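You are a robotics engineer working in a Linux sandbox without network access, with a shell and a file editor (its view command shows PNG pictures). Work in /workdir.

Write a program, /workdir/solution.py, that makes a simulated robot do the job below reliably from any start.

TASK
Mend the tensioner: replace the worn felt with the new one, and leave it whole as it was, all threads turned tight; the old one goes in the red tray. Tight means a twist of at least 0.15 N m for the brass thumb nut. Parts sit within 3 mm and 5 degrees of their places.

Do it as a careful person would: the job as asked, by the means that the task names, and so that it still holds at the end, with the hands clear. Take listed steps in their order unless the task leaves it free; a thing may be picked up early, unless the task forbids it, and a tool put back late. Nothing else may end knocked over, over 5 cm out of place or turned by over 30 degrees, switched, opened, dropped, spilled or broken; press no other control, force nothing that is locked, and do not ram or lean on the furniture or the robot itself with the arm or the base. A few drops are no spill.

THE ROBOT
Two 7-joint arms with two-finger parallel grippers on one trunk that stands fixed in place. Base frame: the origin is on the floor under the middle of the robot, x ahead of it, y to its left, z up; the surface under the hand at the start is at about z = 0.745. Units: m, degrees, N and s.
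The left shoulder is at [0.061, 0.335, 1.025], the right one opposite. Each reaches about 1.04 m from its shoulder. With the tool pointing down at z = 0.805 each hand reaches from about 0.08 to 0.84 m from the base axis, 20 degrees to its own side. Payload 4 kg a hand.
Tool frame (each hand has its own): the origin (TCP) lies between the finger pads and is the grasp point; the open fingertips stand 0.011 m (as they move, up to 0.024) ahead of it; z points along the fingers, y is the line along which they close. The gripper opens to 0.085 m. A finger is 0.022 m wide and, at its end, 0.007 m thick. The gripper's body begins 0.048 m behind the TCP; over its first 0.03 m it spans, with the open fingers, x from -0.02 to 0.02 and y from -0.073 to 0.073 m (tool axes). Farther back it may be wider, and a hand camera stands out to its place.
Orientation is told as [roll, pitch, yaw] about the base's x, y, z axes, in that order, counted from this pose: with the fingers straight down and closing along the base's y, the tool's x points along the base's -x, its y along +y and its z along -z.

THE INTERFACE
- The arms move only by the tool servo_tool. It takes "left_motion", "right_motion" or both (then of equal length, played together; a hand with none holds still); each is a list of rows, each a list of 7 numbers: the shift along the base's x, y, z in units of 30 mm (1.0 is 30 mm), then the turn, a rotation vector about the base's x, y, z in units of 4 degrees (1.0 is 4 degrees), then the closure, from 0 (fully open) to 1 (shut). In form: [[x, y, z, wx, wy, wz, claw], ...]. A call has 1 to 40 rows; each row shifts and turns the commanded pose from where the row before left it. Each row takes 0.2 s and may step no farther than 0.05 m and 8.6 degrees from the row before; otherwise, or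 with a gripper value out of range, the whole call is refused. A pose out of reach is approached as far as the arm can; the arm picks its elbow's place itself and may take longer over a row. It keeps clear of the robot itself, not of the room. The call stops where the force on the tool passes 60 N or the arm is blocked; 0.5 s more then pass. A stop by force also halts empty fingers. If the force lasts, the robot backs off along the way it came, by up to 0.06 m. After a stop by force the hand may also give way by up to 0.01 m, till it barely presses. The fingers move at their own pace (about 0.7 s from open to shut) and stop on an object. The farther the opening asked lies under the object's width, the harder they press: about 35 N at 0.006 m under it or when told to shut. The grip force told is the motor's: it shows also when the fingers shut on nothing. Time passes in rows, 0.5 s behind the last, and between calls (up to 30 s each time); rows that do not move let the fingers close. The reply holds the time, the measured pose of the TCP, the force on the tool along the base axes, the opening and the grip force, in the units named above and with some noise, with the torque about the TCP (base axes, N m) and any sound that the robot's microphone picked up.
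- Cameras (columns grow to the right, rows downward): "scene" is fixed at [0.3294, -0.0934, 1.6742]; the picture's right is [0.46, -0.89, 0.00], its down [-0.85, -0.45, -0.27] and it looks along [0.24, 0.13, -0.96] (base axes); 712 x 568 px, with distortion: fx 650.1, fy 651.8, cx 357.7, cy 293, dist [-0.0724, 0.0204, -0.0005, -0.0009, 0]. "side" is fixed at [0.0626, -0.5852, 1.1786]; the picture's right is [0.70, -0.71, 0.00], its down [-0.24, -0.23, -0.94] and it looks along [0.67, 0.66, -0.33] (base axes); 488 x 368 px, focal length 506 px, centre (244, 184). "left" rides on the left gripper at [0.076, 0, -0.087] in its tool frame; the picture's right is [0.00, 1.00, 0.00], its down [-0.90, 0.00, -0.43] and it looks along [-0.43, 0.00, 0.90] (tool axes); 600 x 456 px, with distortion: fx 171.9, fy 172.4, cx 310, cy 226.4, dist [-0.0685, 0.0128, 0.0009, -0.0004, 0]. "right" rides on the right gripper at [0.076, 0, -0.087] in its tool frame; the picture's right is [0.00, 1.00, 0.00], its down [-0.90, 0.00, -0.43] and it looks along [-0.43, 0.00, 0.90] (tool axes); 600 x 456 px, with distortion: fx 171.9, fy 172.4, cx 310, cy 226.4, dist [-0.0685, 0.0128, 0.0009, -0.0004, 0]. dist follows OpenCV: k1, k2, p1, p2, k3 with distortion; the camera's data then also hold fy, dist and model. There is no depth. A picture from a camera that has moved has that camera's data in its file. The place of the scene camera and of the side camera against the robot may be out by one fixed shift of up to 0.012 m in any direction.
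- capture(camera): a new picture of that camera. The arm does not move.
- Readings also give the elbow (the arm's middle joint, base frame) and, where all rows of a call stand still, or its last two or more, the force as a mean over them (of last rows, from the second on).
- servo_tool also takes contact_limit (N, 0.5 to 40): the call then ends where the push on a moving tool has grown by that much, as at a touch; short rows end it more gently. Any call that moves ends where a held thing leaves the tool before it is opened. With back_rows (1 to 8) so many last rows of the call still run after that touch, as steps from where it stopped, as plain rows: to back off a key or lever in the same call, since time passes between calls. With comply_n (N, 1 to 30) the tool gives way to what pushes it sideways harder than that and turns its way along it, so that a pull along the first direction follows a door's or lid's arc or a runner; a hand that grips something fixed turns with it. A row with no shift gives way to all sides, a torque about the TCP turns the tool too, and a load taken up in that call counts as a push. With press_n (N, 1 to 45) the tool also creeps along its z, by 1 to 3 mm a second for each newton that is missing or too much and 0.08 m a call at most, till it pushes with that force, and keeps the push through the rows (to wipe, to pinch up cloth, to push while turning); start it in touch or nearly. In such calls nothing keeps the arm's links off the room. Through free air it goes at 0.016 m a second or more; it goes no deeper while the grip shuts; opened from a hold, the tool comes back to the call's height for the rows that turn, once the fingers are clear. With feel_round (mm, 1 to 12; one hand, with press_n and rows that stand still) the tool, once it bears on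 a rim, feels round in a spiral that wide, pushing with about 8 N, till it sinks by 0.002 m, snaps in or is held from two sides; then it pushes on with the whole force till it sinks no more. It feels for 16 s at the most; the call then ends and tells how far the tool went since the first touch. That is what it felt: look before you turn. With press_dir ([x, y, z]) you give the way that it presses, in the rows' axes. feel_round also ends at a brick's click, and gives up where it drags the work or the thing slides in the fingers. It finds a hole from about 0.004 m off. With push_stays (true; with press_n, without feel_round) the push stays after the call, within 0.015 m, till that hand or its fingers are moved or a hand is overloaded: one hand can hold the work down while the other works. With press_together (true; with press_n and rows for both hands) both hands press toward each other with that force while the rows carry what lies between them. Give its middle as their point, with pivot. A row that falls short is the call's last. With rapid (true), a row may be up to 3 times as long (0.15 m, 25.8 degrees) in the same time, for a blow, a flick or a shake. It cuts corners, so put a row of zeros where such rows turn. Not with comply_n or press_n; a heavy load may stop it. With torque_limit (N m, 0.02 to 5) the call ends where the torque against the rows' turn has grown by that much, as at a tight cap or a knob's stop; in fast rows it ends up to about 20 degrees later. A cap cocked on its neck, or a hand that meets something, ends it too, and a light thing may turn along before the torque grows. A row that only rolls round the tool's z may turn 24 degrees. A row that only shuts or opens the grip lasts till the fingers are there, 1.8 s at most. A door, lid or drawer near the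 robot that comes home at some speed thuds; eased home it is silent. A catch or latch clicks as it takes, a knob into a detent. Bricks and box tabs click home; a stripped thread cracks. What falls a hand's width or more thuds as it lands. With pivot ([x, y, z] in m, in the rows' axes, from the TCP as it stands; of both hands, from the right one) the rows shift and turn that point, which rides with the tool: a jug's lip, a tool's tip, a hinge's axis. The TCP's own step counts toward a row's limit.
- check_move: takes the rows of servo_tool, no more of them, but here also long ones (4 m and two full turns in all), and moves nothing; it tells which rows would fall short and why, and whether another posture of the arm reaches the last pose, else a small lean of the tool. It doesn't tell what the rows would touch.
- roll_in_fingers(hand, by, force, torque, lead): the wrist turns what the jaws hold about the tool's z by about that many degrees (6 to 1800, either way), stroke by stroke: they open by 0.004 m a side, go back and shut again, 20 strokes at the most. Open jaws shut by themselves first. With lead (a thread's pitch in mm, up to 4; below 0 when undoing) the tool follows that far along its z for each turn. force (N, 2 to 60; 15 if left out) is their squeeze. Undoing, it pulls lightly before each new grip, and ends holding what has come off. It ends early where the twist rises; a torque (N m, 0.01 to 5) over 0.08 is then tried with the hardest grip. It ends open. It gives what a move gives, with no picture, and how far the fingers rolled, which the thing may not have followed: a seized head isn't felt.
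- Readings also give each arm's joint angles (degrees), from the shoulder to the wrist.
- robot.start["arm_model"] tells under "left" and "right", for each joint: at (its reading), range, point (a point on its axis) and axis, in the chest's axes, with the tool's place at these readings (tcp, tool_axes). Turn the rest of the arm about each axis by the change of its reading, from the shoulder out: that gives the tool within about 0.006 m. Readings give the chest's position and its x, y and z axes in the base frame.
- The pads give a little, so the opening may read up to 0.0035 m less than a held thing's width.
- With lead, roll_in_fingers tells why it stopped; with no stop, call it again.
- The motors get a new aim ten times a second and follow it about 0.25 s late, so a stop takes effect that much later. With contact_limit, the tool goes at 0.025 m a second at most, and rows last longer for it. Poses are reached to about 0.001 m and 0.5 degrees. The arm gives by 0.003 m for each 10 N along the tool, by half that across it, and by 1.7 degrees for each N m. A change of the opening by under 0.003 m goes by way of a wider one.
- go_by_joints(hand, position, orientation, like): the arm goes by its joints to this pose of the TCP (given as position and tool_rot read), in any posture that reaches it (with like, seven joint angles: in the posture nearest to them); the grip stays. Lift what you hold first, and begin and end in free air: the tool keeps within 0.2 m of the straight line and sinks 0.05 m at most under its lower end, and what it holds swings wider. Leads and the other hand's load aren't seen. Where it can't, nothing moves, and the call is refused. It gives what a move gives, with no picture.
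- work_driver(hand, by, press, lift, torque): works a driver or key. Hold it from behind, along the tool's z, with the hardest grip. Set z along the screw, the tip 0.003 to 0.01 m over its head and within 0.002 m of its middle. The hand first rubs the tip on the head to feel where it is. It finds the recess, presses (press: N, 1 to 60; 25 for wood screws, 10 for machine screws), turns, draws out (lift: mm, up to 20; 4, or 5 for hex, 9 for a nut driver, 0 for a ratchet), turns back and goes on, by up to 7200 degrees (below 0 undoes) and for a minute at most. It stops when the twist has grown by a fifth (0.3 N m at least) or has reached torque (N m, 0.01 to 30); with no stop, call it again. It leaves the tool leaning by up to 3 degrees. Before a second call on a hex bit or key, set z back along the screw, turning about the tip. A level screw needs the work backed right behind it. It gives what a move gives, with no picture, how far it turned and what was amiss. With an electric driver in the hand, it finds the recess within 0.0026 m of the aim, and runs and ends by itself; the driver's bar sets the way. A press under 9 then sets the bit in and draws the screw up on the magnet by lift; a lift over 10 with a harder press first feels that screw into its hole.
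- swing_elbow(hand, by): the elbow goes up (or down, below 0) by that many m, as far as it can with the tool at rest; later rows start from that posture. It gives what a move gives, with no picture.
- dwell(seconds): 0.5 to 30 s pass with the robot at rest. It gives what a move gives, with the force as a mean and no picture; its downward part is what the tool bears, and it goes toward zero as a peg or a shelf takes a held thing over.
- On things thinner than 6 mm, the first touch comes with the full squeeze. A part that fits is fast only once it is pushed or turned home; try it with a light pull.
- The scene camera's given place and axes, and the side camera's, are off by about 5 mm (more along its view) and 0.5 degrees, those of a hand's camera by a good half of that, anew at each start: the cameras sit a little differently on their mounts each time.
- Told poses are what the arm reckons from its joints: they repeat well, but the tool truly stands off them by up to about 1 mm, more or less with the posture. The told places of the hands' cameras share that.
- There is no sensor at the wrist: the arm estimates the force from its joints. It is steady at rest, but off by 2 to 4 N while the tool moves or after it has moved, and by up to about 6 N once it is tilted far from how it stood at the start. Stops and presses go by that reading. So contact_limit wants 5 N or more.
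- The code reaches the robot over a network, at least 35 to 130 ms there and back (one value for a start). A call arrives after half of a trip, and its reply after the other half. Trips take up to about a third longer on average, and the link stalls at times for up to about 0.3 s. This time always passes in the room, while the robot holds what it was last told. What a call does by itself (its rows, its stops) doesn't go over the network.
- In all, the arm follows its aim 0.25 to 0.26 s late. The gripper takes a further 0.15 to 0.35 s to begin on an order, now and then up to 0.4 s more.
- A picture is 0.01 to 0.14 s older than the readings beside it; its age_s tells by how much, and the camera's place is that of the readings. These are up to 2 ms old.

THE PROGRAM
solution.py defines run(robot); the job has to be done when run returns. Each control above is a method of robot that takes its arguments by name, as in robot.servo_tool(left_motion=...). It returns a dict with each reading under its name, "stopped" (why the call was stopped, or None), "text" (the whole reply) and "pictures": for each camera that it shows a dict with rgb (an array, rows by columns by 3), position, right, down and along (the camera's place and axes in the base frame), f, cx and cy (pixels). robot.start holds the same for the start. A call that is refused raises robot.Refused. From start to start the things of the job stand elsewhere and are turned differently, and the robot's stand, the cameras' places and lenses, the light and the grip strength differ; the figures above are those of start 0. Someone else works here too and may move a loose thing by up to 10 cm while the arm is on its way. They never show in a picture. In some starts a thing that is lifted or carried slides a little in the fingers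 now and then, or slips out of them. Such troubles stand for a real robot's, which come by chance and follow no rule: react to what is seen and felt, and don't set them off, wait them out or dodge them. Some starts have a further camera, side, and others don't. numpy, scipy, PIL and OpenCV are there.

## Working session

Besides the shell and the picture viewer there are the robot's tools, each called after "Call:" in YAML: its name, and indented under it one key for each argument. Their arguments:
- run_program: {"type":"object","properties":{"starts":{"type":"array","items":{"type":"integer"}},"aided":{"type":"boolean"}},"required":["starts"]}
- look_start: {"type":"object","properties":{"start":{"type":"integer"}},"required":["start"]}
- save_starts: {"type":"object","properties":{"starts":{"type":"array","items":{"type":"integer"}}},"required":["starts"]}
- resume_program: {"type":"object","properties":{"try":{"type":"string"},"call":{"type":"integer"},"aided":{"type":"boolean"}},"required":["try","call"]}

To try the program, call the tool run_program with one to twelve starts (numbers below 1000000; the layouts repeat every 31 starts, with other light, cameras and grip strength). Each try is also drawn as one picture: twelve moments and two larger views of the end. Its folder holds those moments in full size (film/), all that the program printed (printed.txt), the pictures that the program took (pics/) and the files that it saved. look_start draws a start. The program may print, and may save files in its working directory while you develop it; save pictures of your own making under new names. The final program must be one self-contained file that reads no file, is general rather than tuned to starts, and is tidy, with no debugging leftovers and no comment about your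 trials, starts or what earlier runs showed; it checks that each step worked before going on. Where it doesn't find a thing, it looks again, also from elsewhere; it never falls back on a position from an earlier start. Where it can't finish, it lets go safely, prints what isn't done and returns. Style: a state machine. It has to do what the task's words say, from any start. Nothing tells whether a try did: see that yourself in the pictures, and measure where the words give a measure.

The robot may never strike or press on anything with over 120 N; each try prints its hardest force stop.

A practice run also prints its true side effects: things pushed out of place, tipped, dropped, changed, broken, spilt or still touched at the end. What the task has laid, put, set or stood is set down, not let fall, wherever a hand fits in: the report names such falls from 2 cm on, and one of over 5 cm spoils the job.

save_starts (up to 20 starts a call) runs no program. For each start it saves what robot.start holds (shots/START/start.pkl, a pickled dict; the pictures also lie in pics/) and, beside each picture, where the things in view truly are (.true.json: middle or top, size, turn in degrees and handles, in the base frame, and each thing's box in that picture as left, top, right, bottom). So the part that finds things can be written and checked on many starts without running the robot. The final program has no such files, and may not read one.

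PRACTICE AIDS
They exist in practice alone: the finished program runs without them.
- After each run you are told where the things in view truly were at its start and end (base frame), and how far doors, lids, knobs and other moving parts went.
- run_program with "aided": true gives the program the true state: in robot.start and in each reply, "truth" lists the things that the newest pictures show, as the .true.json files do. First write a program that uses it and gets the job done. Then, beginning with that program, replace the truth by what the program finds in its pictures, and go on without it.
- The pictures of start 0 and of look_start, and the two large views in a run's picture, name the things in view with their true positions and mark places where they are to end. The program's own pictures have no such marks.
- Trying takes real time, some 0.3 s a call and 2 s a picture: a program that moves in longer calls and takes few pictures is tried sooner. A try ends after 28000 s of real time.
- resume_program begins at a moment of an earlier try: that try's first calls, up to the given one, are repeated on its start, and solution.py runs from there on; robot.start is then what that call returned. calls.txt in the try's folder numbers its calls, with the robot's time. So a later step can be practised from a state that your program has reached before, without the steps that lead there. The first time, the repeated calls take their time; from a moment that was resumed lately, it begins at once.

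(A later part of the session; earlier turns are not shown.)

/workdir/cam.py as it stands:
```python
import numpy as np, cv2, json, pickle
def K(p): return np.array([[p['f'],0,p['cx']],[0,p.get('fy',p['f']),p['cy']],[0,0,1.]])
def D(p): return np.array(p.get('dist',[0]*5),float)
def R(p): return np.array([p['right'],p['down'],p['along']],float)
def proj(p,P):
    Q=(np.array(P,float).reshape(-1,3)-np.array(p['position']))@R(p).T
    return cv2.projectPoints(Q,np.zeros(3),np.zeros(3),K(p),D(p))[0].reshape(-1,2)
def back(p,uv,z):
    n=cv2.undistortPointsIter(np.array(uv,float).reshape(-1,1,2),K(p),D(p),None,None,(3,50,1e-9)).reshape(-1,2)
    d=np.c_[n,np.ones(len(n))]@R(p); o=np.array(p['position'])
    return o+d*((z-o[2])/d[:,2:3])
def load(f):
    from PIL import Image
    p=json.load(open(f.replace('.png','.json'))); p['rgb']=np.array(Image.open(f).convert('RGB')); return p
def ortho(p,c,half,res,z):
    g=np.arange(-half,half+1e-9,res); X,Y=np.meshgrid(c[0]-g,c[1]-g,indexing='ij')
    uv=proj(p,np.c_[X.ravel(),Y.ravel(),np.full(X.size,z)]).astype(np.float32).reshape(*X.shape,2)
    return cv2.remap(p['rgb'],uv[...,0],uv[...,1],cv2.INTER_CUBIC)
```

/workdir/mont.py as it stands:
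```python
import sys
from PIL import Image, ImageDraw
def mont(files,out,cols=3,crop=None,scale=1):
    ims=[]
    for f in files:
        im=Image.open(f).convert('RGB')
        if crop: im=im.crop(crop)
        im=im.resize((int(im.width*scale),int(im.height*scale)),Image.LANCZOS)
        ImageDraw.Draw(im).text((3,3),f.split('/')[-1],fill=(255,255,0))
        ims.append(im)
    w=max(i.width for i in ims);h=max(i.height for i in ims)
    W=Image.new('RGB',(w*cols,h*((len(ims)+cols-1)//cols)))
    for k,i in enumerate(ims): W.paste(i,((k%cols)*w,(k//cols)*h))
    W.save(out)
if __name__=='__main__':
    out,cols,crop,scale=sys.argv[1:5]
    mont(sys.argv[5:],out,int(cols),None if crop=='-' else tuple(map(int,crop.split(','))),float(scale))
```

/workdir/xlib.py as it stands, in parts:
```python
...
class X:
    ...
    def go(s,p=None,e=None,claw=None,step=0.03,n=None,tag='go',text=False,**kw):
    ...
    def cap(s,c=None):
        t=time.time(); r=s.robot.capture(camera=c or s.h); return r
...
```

View /workdir/v/a.png

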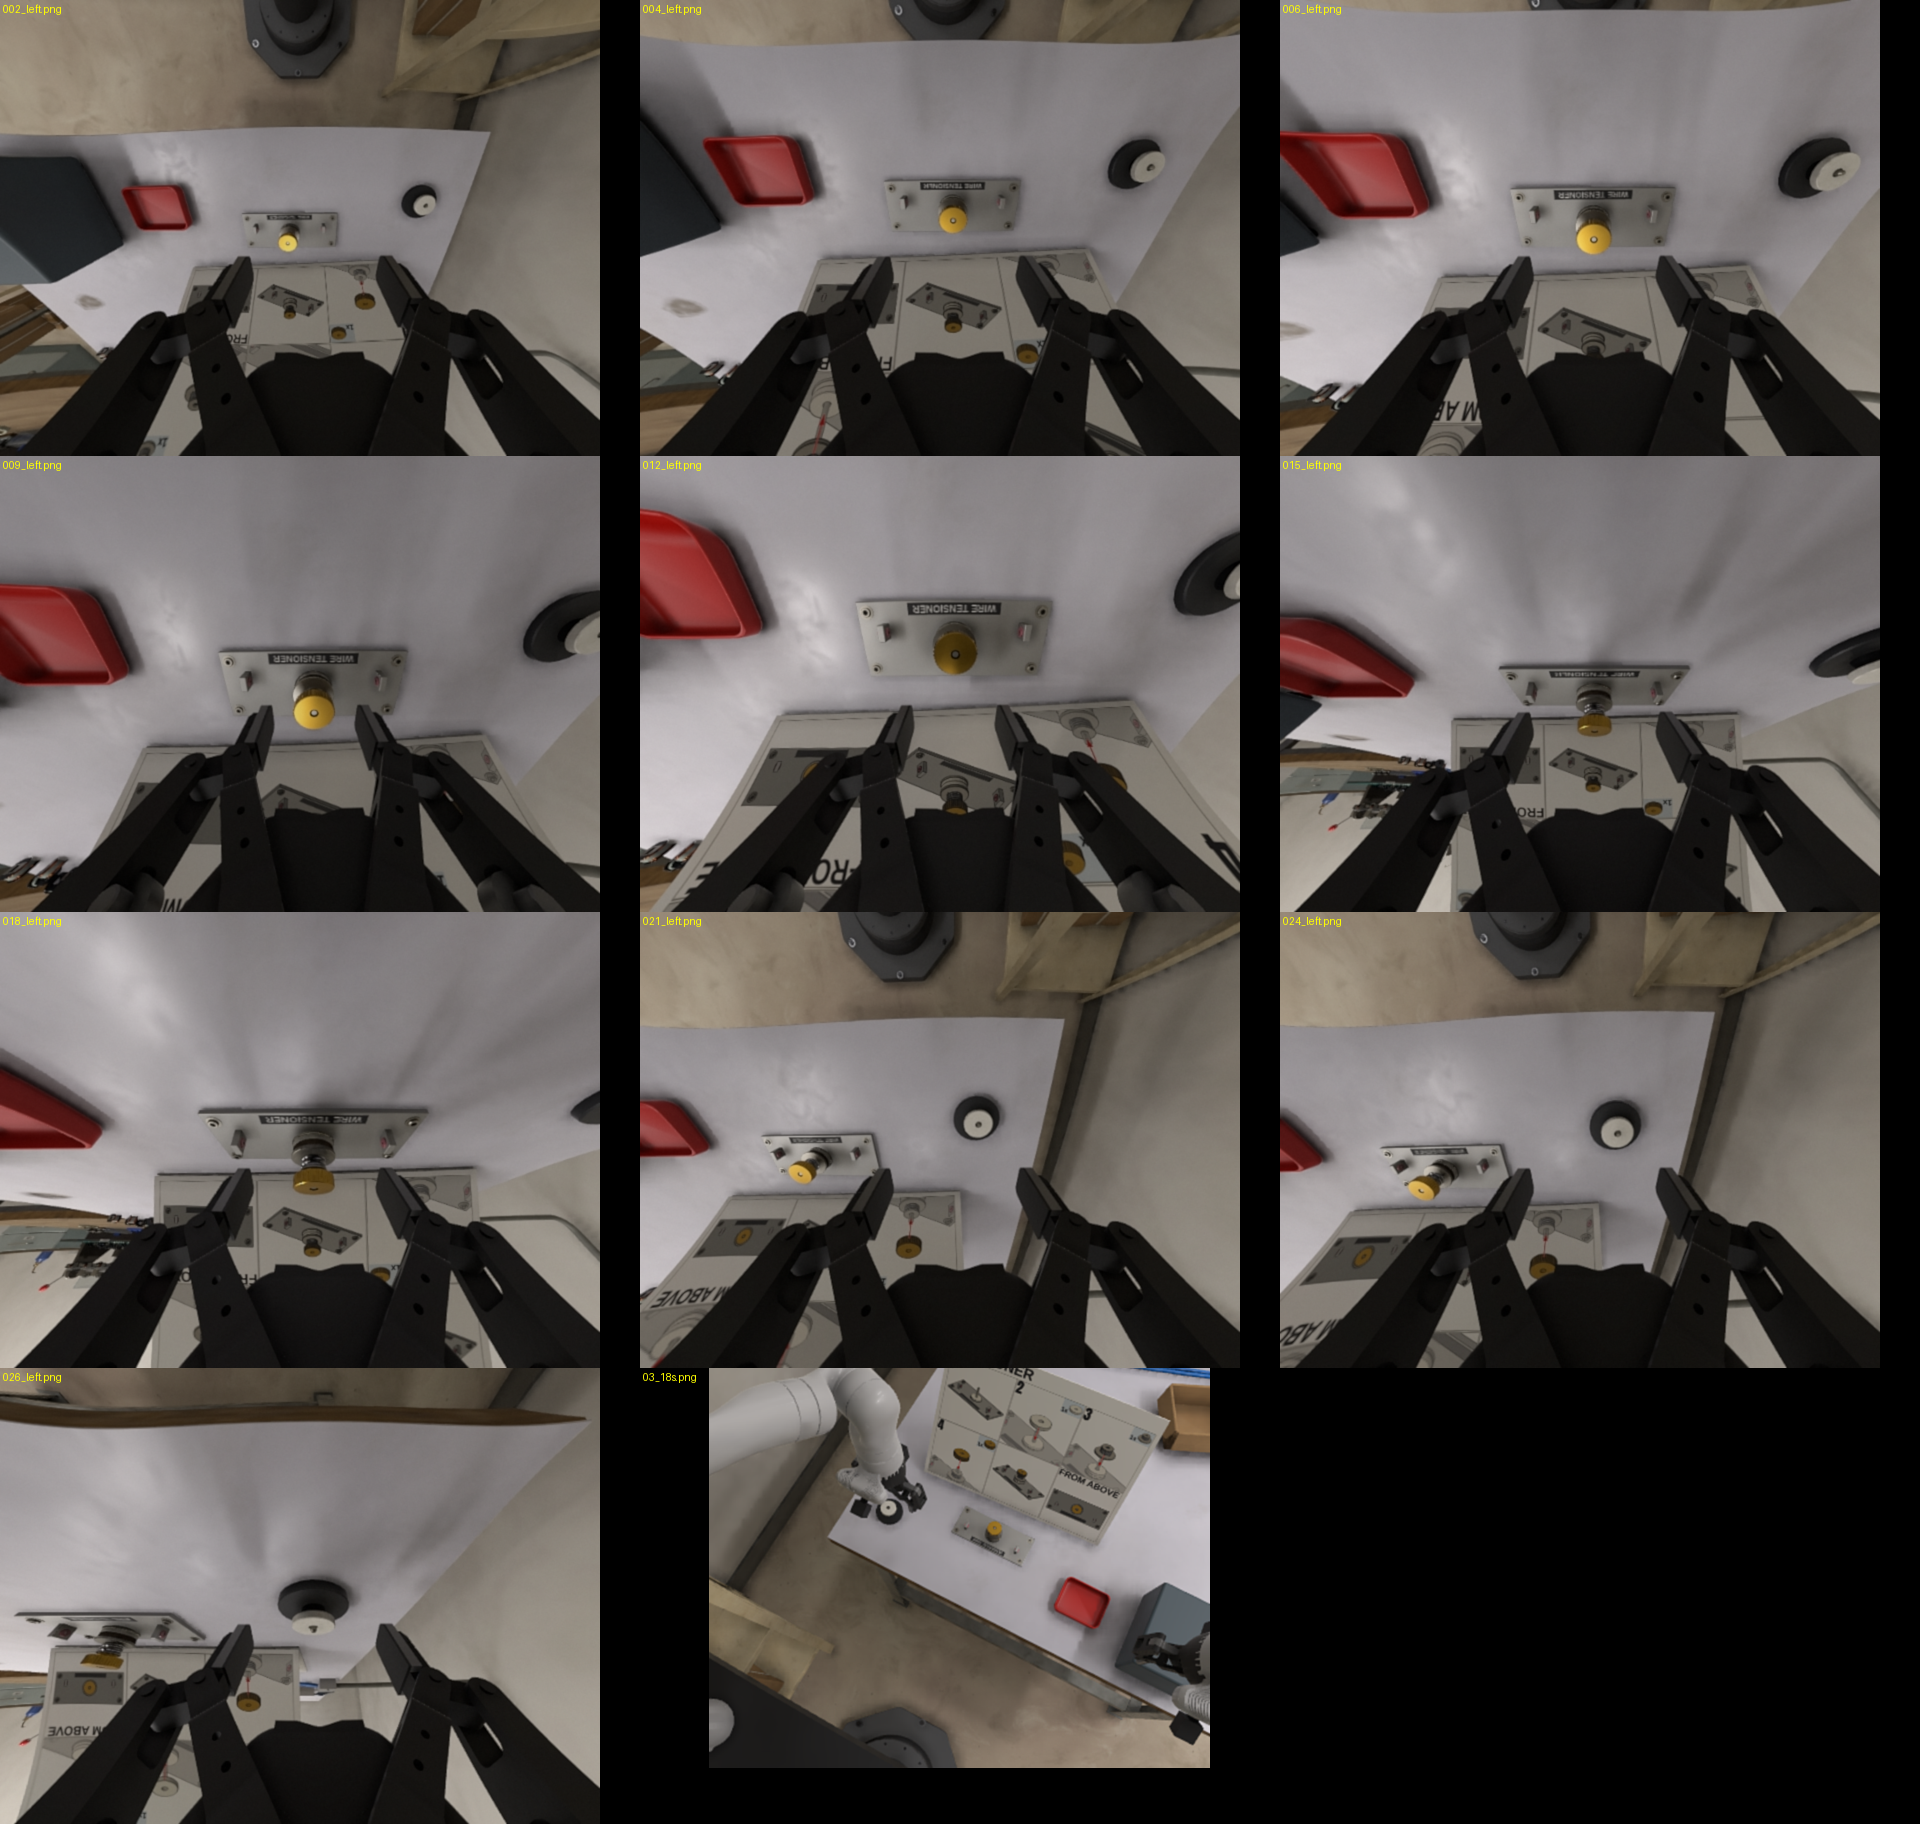

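View /workdir/v/sides0.png

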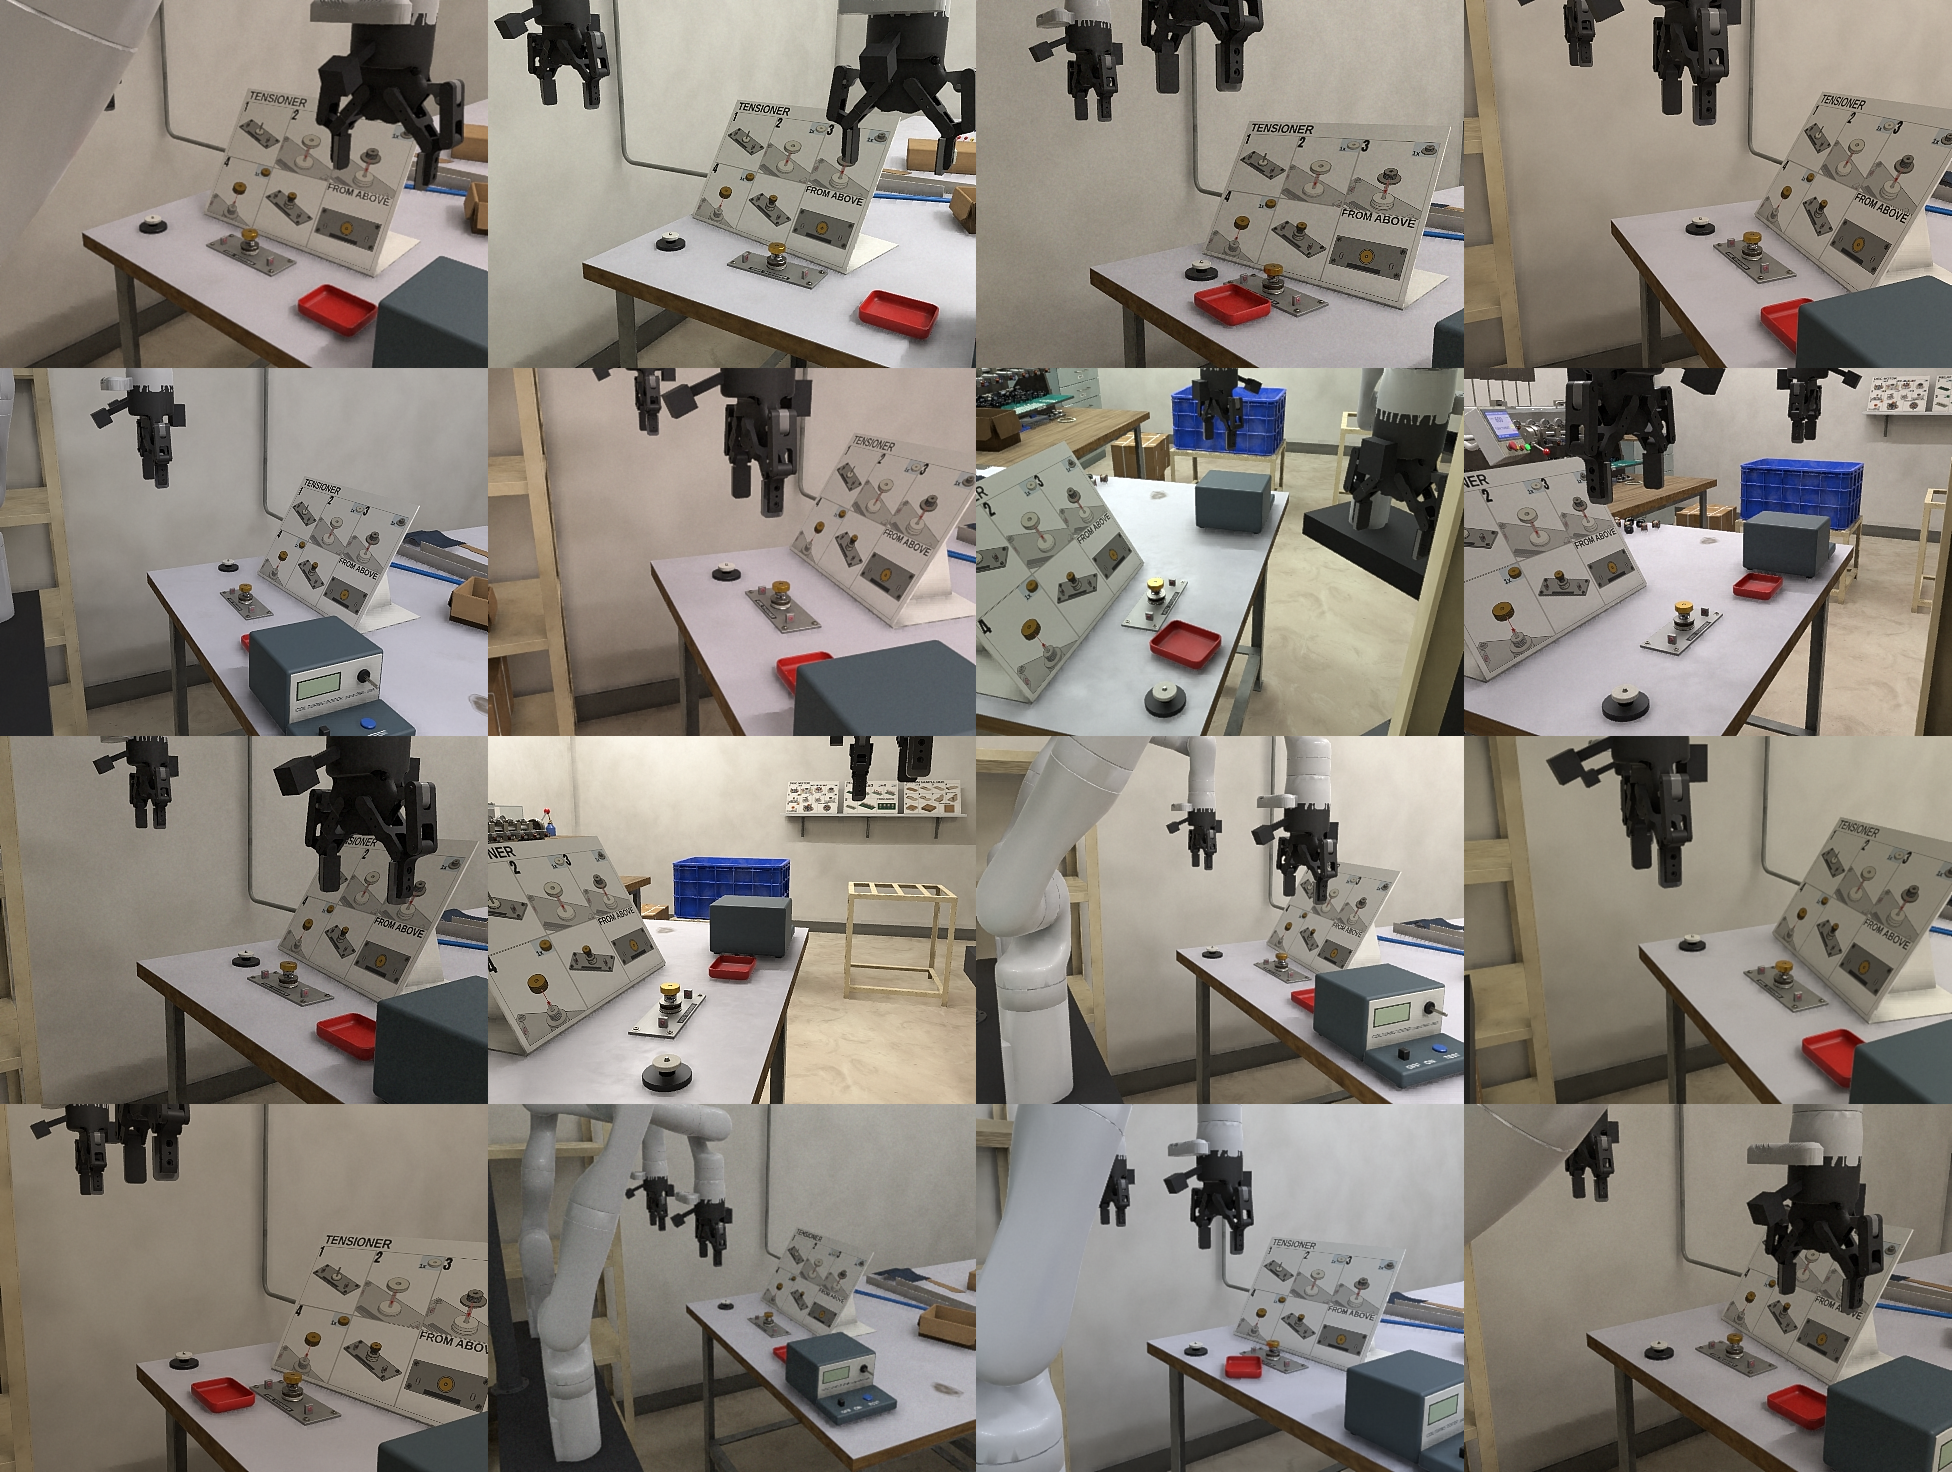

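```bash
cd /workdir; python3 -c "
from cam import *
p=load('shots/0/pics/000_scene.png')
print(back(p,[[176,398]],0.0))
p=load('runs/003_start0/pics/021_left.png')
print(back(p,[[360,995-912],[445,1000-912],[465,965-912]],0.0))
"
cat > body.py <<'EOF'
def run(robot):
    x=X(robot)
    x.go([0.55,0.05,1.0]); 
    x.go([0.55,0.0,1.0],[60,0,0]); x.cap()
    print(x.r['text'])
    x.go([0.50,0.0,1.1],[80,0,40]); x.cap()
    print(x.r['text'])
EOF
cat xlib.py body.py > solution.py;  python3 mont.py v/a.png 2 - 1.4 runs/004_start0/pics/02*.png
```

```text
[[0.28599112 0.41216119 0.        ]]
[[ 2.69708941e-01  4.36869783e-01  0.00000000e+00]
 [ 2.77053780e-01  8.46344745e-01 -1.11022302e-16]
 [ 1.46731880e-01  8.98759682e-01  0.00000000e+00]]
```

View /workdir/v/a.png

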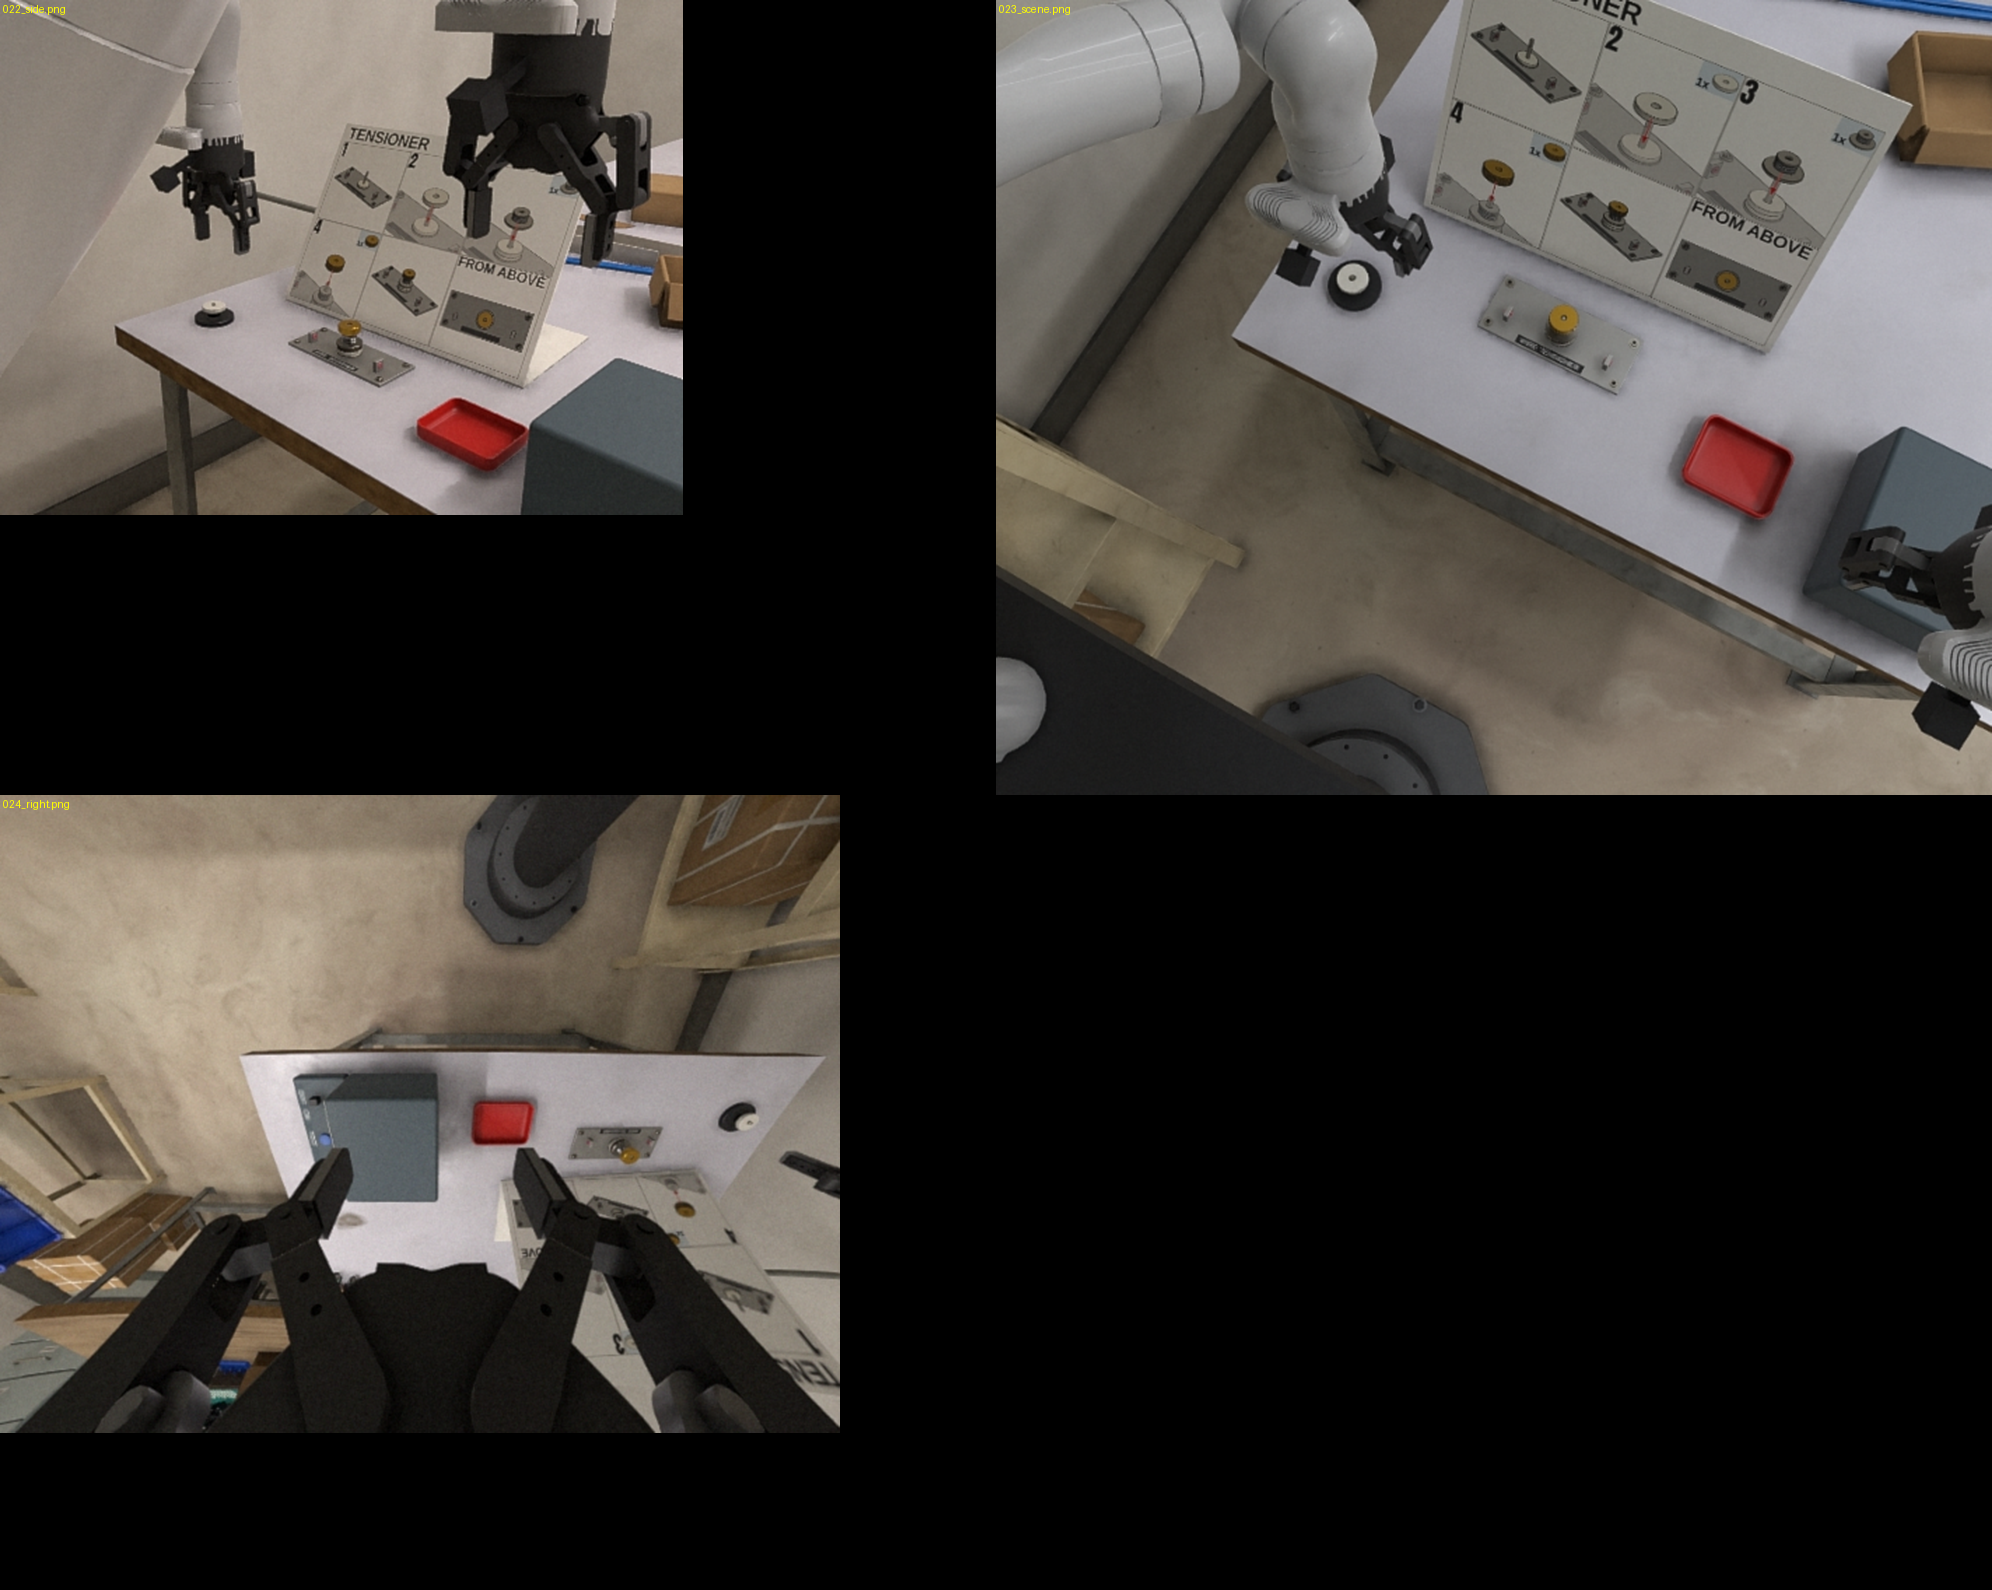

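Call:
run_program:
  starts: [0]

```text
start 0: the program ran to its end; ended at 5 s after 5 calls; force stops 0; side effects: none; picture: runs/005_start0/film.png
truly, at the start (base frame, m): new felt middle [0.614, 0.238, 0.766], turned -72.0 degrees; sprung pressure disc middle [0.67, 0.01, 0.772], turned -90.0 degrees; brass thumb nut middle [0.67, 0.01, 0.786], turned -90.0 degrees; worn felt middle [0.67, 0.01, 0.762], turned -90.0 degrees; scrap dish top [0.62, -0.22, 0.749], turned -90.0 degrees; coil turns tester middle [0.615, -0.442, 0.802], turned 0.0 degrees; felt holder middle [0.614, 0.238, 0.759], turned -72.0 degrees; tester power slider middle [0.565, -0.52, 0.783], slid to 0.0 (shut 0.0, open 0.018); red tray middle [0.62, -0.22, 0.755], turned -90.0 degrees; blue test button middle [0.639, -0.52, 0.776], slid to -0.0 (shut 0.0, open 0.003); tensioner leaflet middle [0.841, 0.012, 0.878], turned -87.0 degrees
truly, at the end (base frame, m): new felt middle [0.614, 0.238, 0.766], turned -72.0 degrees; sprung pressure disc middle [0.67, 0.01, 0.772], turned -90.0 degrees; brass thumb nut middle [0.67, 0.01, 0.786], turned -90.0 degrees; worn felt middle [0.67, 0.01, 0.762], turned -90.0 degrees; scrap dish top [0.62, -0.22, 0.749], turned -90.0 degrees; coil turns tester middle [0.615, -0.442, 0.802], turned 0.0 degrees; tester power slider middle [0.565, -0.52, 0.783], slid to 0.0 (shut 0.0, open 0.018); red tray middle [0.62, -0.22, 0.755], turned -90.0 degrees; tensioner leaflet middle [0.841, 0.012, 0.878], turned -87.0 degrees; felt holder middle [0.614, 0.238, 0.759], turned -72.0 degrees; blue test button middle [0.639, -0.52, 0.776], slid to -0.0 (shut 0.0, open 0.003)
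truly, parts that move: tester power slider slides from 0 (shut) to 18 (open) mm: 0 at the start, 0 to 0 on the way, 0 at the end; blue test button slides from 0 (shut) to 3 (open) mm: -0 at the start, -0 to -0 on the way, -0 at the end
go t 2.0 p [0.5508, 0.0487, 1.0001] rot [0.1, 0.0, 0.0] F [1.9, -0.6, -0.7] T [0.0, 0.39, -0.14] gap 0.0851 gf 0.1 stop None pics []
go t 4.0 p [0.5495, 0.0215, 0.9991] rot [34.0, 0.0, -0.1] F [-0.1, -0.9, -1.4] T [0.04, 0.08, -0.21] gap 0.0851 gf 0.0 stop None pics []
clock: 4.0
left_position: [0.5495, 0.0215, 0.9991]
left_tool_rot: [34.0, 0.0, -0.1]
left_force: [-0.1, -0.9, -1.4]
left_torque: [0.04, 0.08, -0.21]
left_finger_gap: 0.0851
left_grip_force: 0.0
left_joint angles: [49.5, 63.1, 31.6, 21.0, 1.4, 117.9, 151.1]
left_elbow: [0.3099, 0.0481, 1.2121]
left hand out of reach, approached as far as the arm can: row 5 (row 5: joint 6 at its end (1 is at the shoulder); short by 0.003 m and 3.0 degrees)
right_position: [0.4989, -0.3357, 1.0312]
right_tool_rot: [0.0, -0.1, -0.1]
right_force: [0.6, -1.4, -0.5]
right_torque: [0.2, 0.16, -0.08]
right_finger_gap: 0.0851
right_grip_force: 0.1
right_joint angles: [-38.0, 29.8, -59.8, 85.1, 25.8, 79.9, 157.0]
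right_elbow: [0.2161, -0.4619, 1.3931]
left joints allow a turn about the tool's z of: [20.0, -330.0]
chest position: [0.0, 0.0001, 1.0248]
chest axes: [[1.0, 0.0, 0.0], [0.0, 1.0, 0.0], [0.0, 0.0, 1.0]]
go t 4.9 p [0.5478, 0.0229, 1.0001] rot [34.1, -0.5, -0.1] F [1.1, 0.2, -1.0] T [-0.08, -0.09, 0.03] gap 0.0851 gf 0.1 stop None pics []
clock: 4.9
left_position: [0.5478, 0.0229, 1.0001]
left_tool_rot: [34.1, -0.5, -0.1]
left_force: [1.1, 0.2, -1.0]
left_torque: [-0.08, -0.09, 0.03]
left_finger_gap: 0.0851
left_grip_force: 0.1
left_joint angles: [50.2, 62.2, 31.7, 23.3, 1.9, 116.5, 150.9]
left_elbow: [0.3041, 0.0468, 1.2181]
left hand out of reach, approached as far as the arm can: row 1 (row 1: joint 6 at its end (1 is at the shoulder); short by 0.014 m and 7.0 degrees)
right_position: [0.4989, -0.3356, 1.0313]
right_tool_rot: [0.0, -0.1, -0.1]
right_force: [0.8, -1.4, -0.4]
right_torque: [0.21, 0.21, -0.01]
right_finger_gap: 0.0851
right_grip_force: 0.1
right_joint angles: [-38.0, 29.8, -59.8, 85.0, 25.8, 79.9, 157.0]
right_elbow: [0.2161, -0.4619, 1.3931]
left joints allow a turn about the tool's z of: [30.0, -330.0]
chest position: [0.0, 0.0001, 1.0248]
chest axes: [[1.0, 0.0, 0.0], [0.0, 1.0, 0.0], [0.0, 0.0, 1.0]]
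```

```bash
cd /workdir; cat > xlib.py <<'EOF'
import numpy as np, time
from scipy.spatial.transform import Rotation as Rot
from scipy.optimize import least_squares
DOWN=np.diag([-1.,1,-1])
def rot(r,h): return Rot.from_euler('xyz',r[h+'_tool_rot'],degrees=True)
def ori(yaw,tilt=0): return Rot.from_euler('z',yaw,degrees=True)*Rot.from_euler('y',-tilt,degrees=True)
class Model:
    def __init__(s,m,chest):
        s.at=np.array(m['at']);s.pt=np.array(m['point'])+chest;s.ax=np.array(m['axis']);s.ax/=np.linalg.norm(s.ax,axis=1)[:,None]
        s.tcp=np.array(m['tcp'])+chest; s.R0=np.array(m['tool_axes']).T; s.rng=np.array(m['range'])
    def fk(s,q):
        R=np.eye(3);t=np.zeros(3);pts=[]
        for i in range(7):
            pts.append(R@s.pt[i]+t)
            Ri=Rot.from_rotvec(s.ax[i]*np.radians(q[i]-s.at[i])).as_matrix()
            t=R@(s.pt[i]-Ri@s.pt[i])+t; R=R@Ri
        return R@s.tcp+t,R@s.R0@DOWN,pts
    def lean(s,pts):
        u=pts[5]-pts[1];u/=np.linalg.norm(u); l=np.cross([0,0,1],u);l/=np.linalg.norm(l); up=np.cross(u,l); e=pts[3]-pts[1]
        return np.degrees(np.arctan2(e@l,e@up))
    def ik(s,p,R,lean,q0):
        def f(q):
            a,b,pts=s.fk(q)
            return np.r_[(a-p)*1000,Rot.from_matrix(b@R.as_matrix().T).as_rotvec(degrees=True),0.1*(s.lean(pts)-lean)]
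        o=least_squares(f,q0); q=o.x.copy(); q[6]=(q[6]+180)%360-180
        return q,np.abs(o.fun).max()
class X:
    def __init__(s,robot,h='left'):
        s.robot=robot; s.h=h; s.r=robot.start; s.claw=0.0
        if 'arm_model' in s.r: s.m=Model(s.r['arm_model'][h],np.array(s.r['chest position']))
    def pos(s): return np.array(s.r[s.h+'_position'])
    def show(s,tag='',text=False):
        r=s.r;h=s.h
        print(tag,'t',r['clock'],'p',r[h+'_position'],'rot',r[h+'_tool_rot'],'F',r[h+'_force'],'T',r[h+'_torque'],'gap',r[h+'_finger_gap'],'gf',r[h+'_grip_force'],'q',r[h+'_joint angles'],'el',r[h+'_elbow'],'stop',r['stopped'])
        if text: print('   TEXT:',[l for l in r['text'].split('\n') if not l.startswith(('left_','right_','clock','chest'))])
    def go(s,p=None,e=None,claw=None,step=0.03,n=None,tag='go',text=False,**kw):
        if claw is not None: s.claw=claw
        d=np.zeros(3) if p is None else np.array(p)-s.pos()
        w=np.zeros(3) if e is None else (e*rot(s.r,s.h).inv()).as_rotvec(degrees=True)
        n=n or int(max(1,np.ceil(np.linalg.norm(d)/step),np.ceil(np.linalg.norm(w)/8)))
        rows=[list(d/n/0.03)+list(w/n/4)+[s.claw]]*n
        s.r=s.robot.servo_tool(**{s.h+'_motion':rows},**kw); s.show(tag,text)
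        return s.r
    def gap(s,g): return 1-g/0.085
    def joints(s,p,R,lean=-20):
        q,e=s.m.ik(np.array(p),R,lean,np.array(s.r[s.h+'_joint angles']))
        print('ik',q.round(1),e)
        s.r=s.robot.go_by_joints(hand=s.h,position=list(p),orientation=list(R.as_euler('xyz',degrees=True)),like=list(q)); s.show('joints',True)
    def roll(s,**kw):
        s.r=s.robot.roll_in_fingers(hand=s.h,**kw); s.show('roll %s'%kw,True)
    def cap(s,c=None,names=()):
        r=s.robot.capture(camera=c or s.h)
        for t in r.get('truth',[]):
            if t['name'] in names: print('   truth',t['name'],t['centre'],t['yaw'],t['tilt'],t['foot_top_z'])
        return r
ALL=('brass thumb nut','sprung pressure disc','worn felt','new felt')
EOF
cat > body.py <<'EOF'
def run(robot):
    x=X(robot)
    N=np.array([0.67,0.01,0])
    E=ori(-55)
    x.joints(N+[0,0,0.92],E)
    x.go(N+[0,0,0.85],E,claw=0.45); x.go(N+[0,0,0.85],E); x.go(N+[0,0,0.85],E); x.cap()
    x.go(N+[0,0,0.804],E,step=0.02); x.go(N+[0,0,0.804],E); x.cap(names=ALL)
    x.go(claw=0.8,n=5,text=True); x.cap(names=ALL)
    x.roll(by=-180,lead=-1.0); x.cap(names=ALL); x.cap('side')
    x.roll(by=-360,lead=-1.0,torque=0.6); x.cap(names=ALL)
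    for i in range(2):
        x.roll(by=-1800,lead=-1.0); x.cap(names=ALL); x.cap('side')
        if x.r['left_grip_force']>3: break
EOF
cat xlib.py body.py > solution.py
```

```text
(no output)
```

Call:
run_program:
  starts: [0]
  aided: true

```text
start 0: the program ran to its end; ended at 236 s after 21 calls; force stops 0; side effects: none; picture: runs/006_start0/film.png
truly, at the start (base frame, m): new felt middle [0.614, 0.238, 0.766], turned -72.0 degrees; sprung pressure disc middle [0.67, 0.01, 0.772], turned -90.0 degrees; brass thumb nut middle [0.67, 0.01, 0.786], turned -90.0 degrees; worn felt middle [0.67, 0.01, 0.762], turned -90.0 degrees; scrap dish top [0.62, -0.22, 0.749], turned -90.0 degrees; coil turns tester middle [0.615, -0.442, 0.802], turned 0.0 degrees; felt holder middle [0.614, 0.238, 0.759], turned -72.0 degrees; tester power slider middle [0.565, -0.52, 0.783], slid to 0.0 (shut 0.0, open 0.018); red tray middle [0.62, -0.22, 0.755], turned -90.0 degrees; blue test button middle [0.639, -0.52, 0.776], slid to -0.0 (shut 0.0, open 0.003); tensioner leaflet middle [0.841, 0.012, 0.878], turned -87.0 degrees
truly, at the end (base frame, m): new felt middle [0.614, 0.238, 0.766], turned -72.0 degrees; sprung pressure disc middle [0.67, 0.01, 0.772], turned -90.0 degrees; brass thumb nut middle [0.67, 0.01, 0.792], turned 99.0 degrees; worn felt middle [0.67, 0.01, 0.762], turned -90.0 degrees; scrap dish top [0.62, -0.22, 0.749], turned -90.0 degrees; tensioner leaflet middle [0.841, 0.012, 0.878], turned -87.0 degrees; felt holder middle [0.614, 0.238, 0.759], turned -72.0 degrees; red tray middle [0.62, -0.22, 0.755], turned -90.0 degrees; coil turns tester middle [0.615, -0.442, 0.802], turned 0.0 degrees; tester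 power slider middle [0.565, -0.52, 0.783], slid to 0.0 (shut 0.0, open 0.018); blue test button middle [0.639, -0.52, 0.776], slid to -0.0 (shut 0.0, open 0.003)
truly, parts that move: tester power slider slides from 0 (shut) to 18 (open) mm: 0 at the start, 0 to 0 on the way, 0 at the end; blue test button slides from 0 (shut) to 3 (open) mm: -0 at the start, -0 to -0 on the way, -0 at the end
l's z of: [340.0, -30.0]"]
   truth new felt [0.614, 0.238, 0.766] -72.0 0 [0.763, 0.769]
   truth sprung pressure disc [0.67, 0.01, 0.772] -90.0 0 [0.765, 0.78]
   truth brass thumb nut [0.67, 0.01, 0.786] -90.0 0 [0.78, 0.793]
   truth worn felt [0.67, 0.01, 0.762] -90.0 0 [0.759, 0.765]
roll {'by': -180, 'lead': -1.0} t 53.8 p [0.67, 0.0101, 0.8052] rot [-0.1, -0.3, -55.5] F [0.8, -1.5, -1.7] T [0.09, 0.19, 0.02] gap 0.0448 gf 0.0 q [34.0, 66.4, 22.6, 40.0, -21.5, 76.1, -143.7] el [0.3841, 0.1189, 1.1909] stop None
   TEXT: ['fingers rolled: -180.0', 'strokes: 3']
   truth new felt [0.614, 0.238, 0.766] -72.0 0 [0.763, 0.769]
   truth sprung pressure disc [0.67, 0.01, 0.772] -90.0 0 [0.765, 0.78]
   truth brass thumb nut [0.67, 0.01, 0.787] 90.0 0 [0.78, 0.793]
   truth worn felt [0.67, 0.01, 0.762] -90.0 0 [0.759, 0.765]
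roll {'by': -360, 'lead': -1.0, 'torque': 0.6} t 92.2 p [0.6699, 0.0098, 0.8064] rot [0.1, -0.6, -55.5] F [1.4, -1.5, -1.9] T [0.1, 0.19, -0.06] gap 0.0448 gf 0.1 q [34.1, 66.0, 22.6, 40.6, -21.5, 75.6, -143.7] el [0.3819, 0.119, 1.194] stop None
   TEXT: ['fingers rolled: -360.0', 'strokes: 3']
   truth new felt [0.614, 0.238, 0.766] -72.0 0 [0.763, 0.769]
   truth sprung pressure disc [0.67, 0.01, 0.772] -90.0 0 [0.765, 0.78]
   truth brass thumb nut [0.67, 0.01, 0.788] 88.0 0 [0.781, 0.794]
   truth worn felt [0.67, 0.01, 0.762] -90.0 0 [0.759, 0.765]
roll {'by': -1800, 'lead': -1.0} t 164.2 p [0.6693, 0.0104, 0.8089] rot [0.6, -0.8, -35.7] F [0.9, -1.2, -0.1] T [0.09, -0.05, -0.09] gap 0.0445 gf 0.0 q [35.7, 65.7, 26.2, 41.7, -24.2, 75.4, -162.5] el [0.376, 0.1108, 1.1953] stop None
   TEXT: ['fingers rolled: -740.0', 'strokes: 5']
   truth new felt [0.614, 0.238, 0.766] -72.0 0 [0.763, 0.769]
   truth sprung pressure disc [0.67, 0.01, 0.772] -90.0 0 [0.765, 0.78]
   truth brass thumb nut [0.67, 0.01, 0.79] 101.0 0 [0.783, 0.796]
   truth worn felt [0.67, 0.01, 0.762] -90.0 0 [0.759, 0.765]
roll {'by': -1800, 'lead': -1.0} t 235.4 p [0.6689, 0.0104, 0.8105] rot [1.2, -1.1, -35.6] F [0.7, 0.6, -1.5] T [-0.26, 0.03, -0.13] gap 0.0445 gf 0.1 q [36.2, 65.3, 26.7, 42.5, -24.1, 74.7, -162.6] el [0.3729, 0.1081, 1.1981] stop None
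   TEXT: ['fingers rolled: -720.0', 'strokes: 5']
   truth new felt [0.614, 0.238, 0.766] -72.0 0 [0.763, 0.769]
   truth sprung pressure disc [0.67, 0.01, 0.772] -90.0 0 [0.765, 0.78]
   truth brass thumb nut [0.67, 0.01, 0.792] 99.0 0 [0.785, 0.798]
   truth worn felt [0.67, 0.01, 0.762] -90.0 0 [0.759, 0.765]
```

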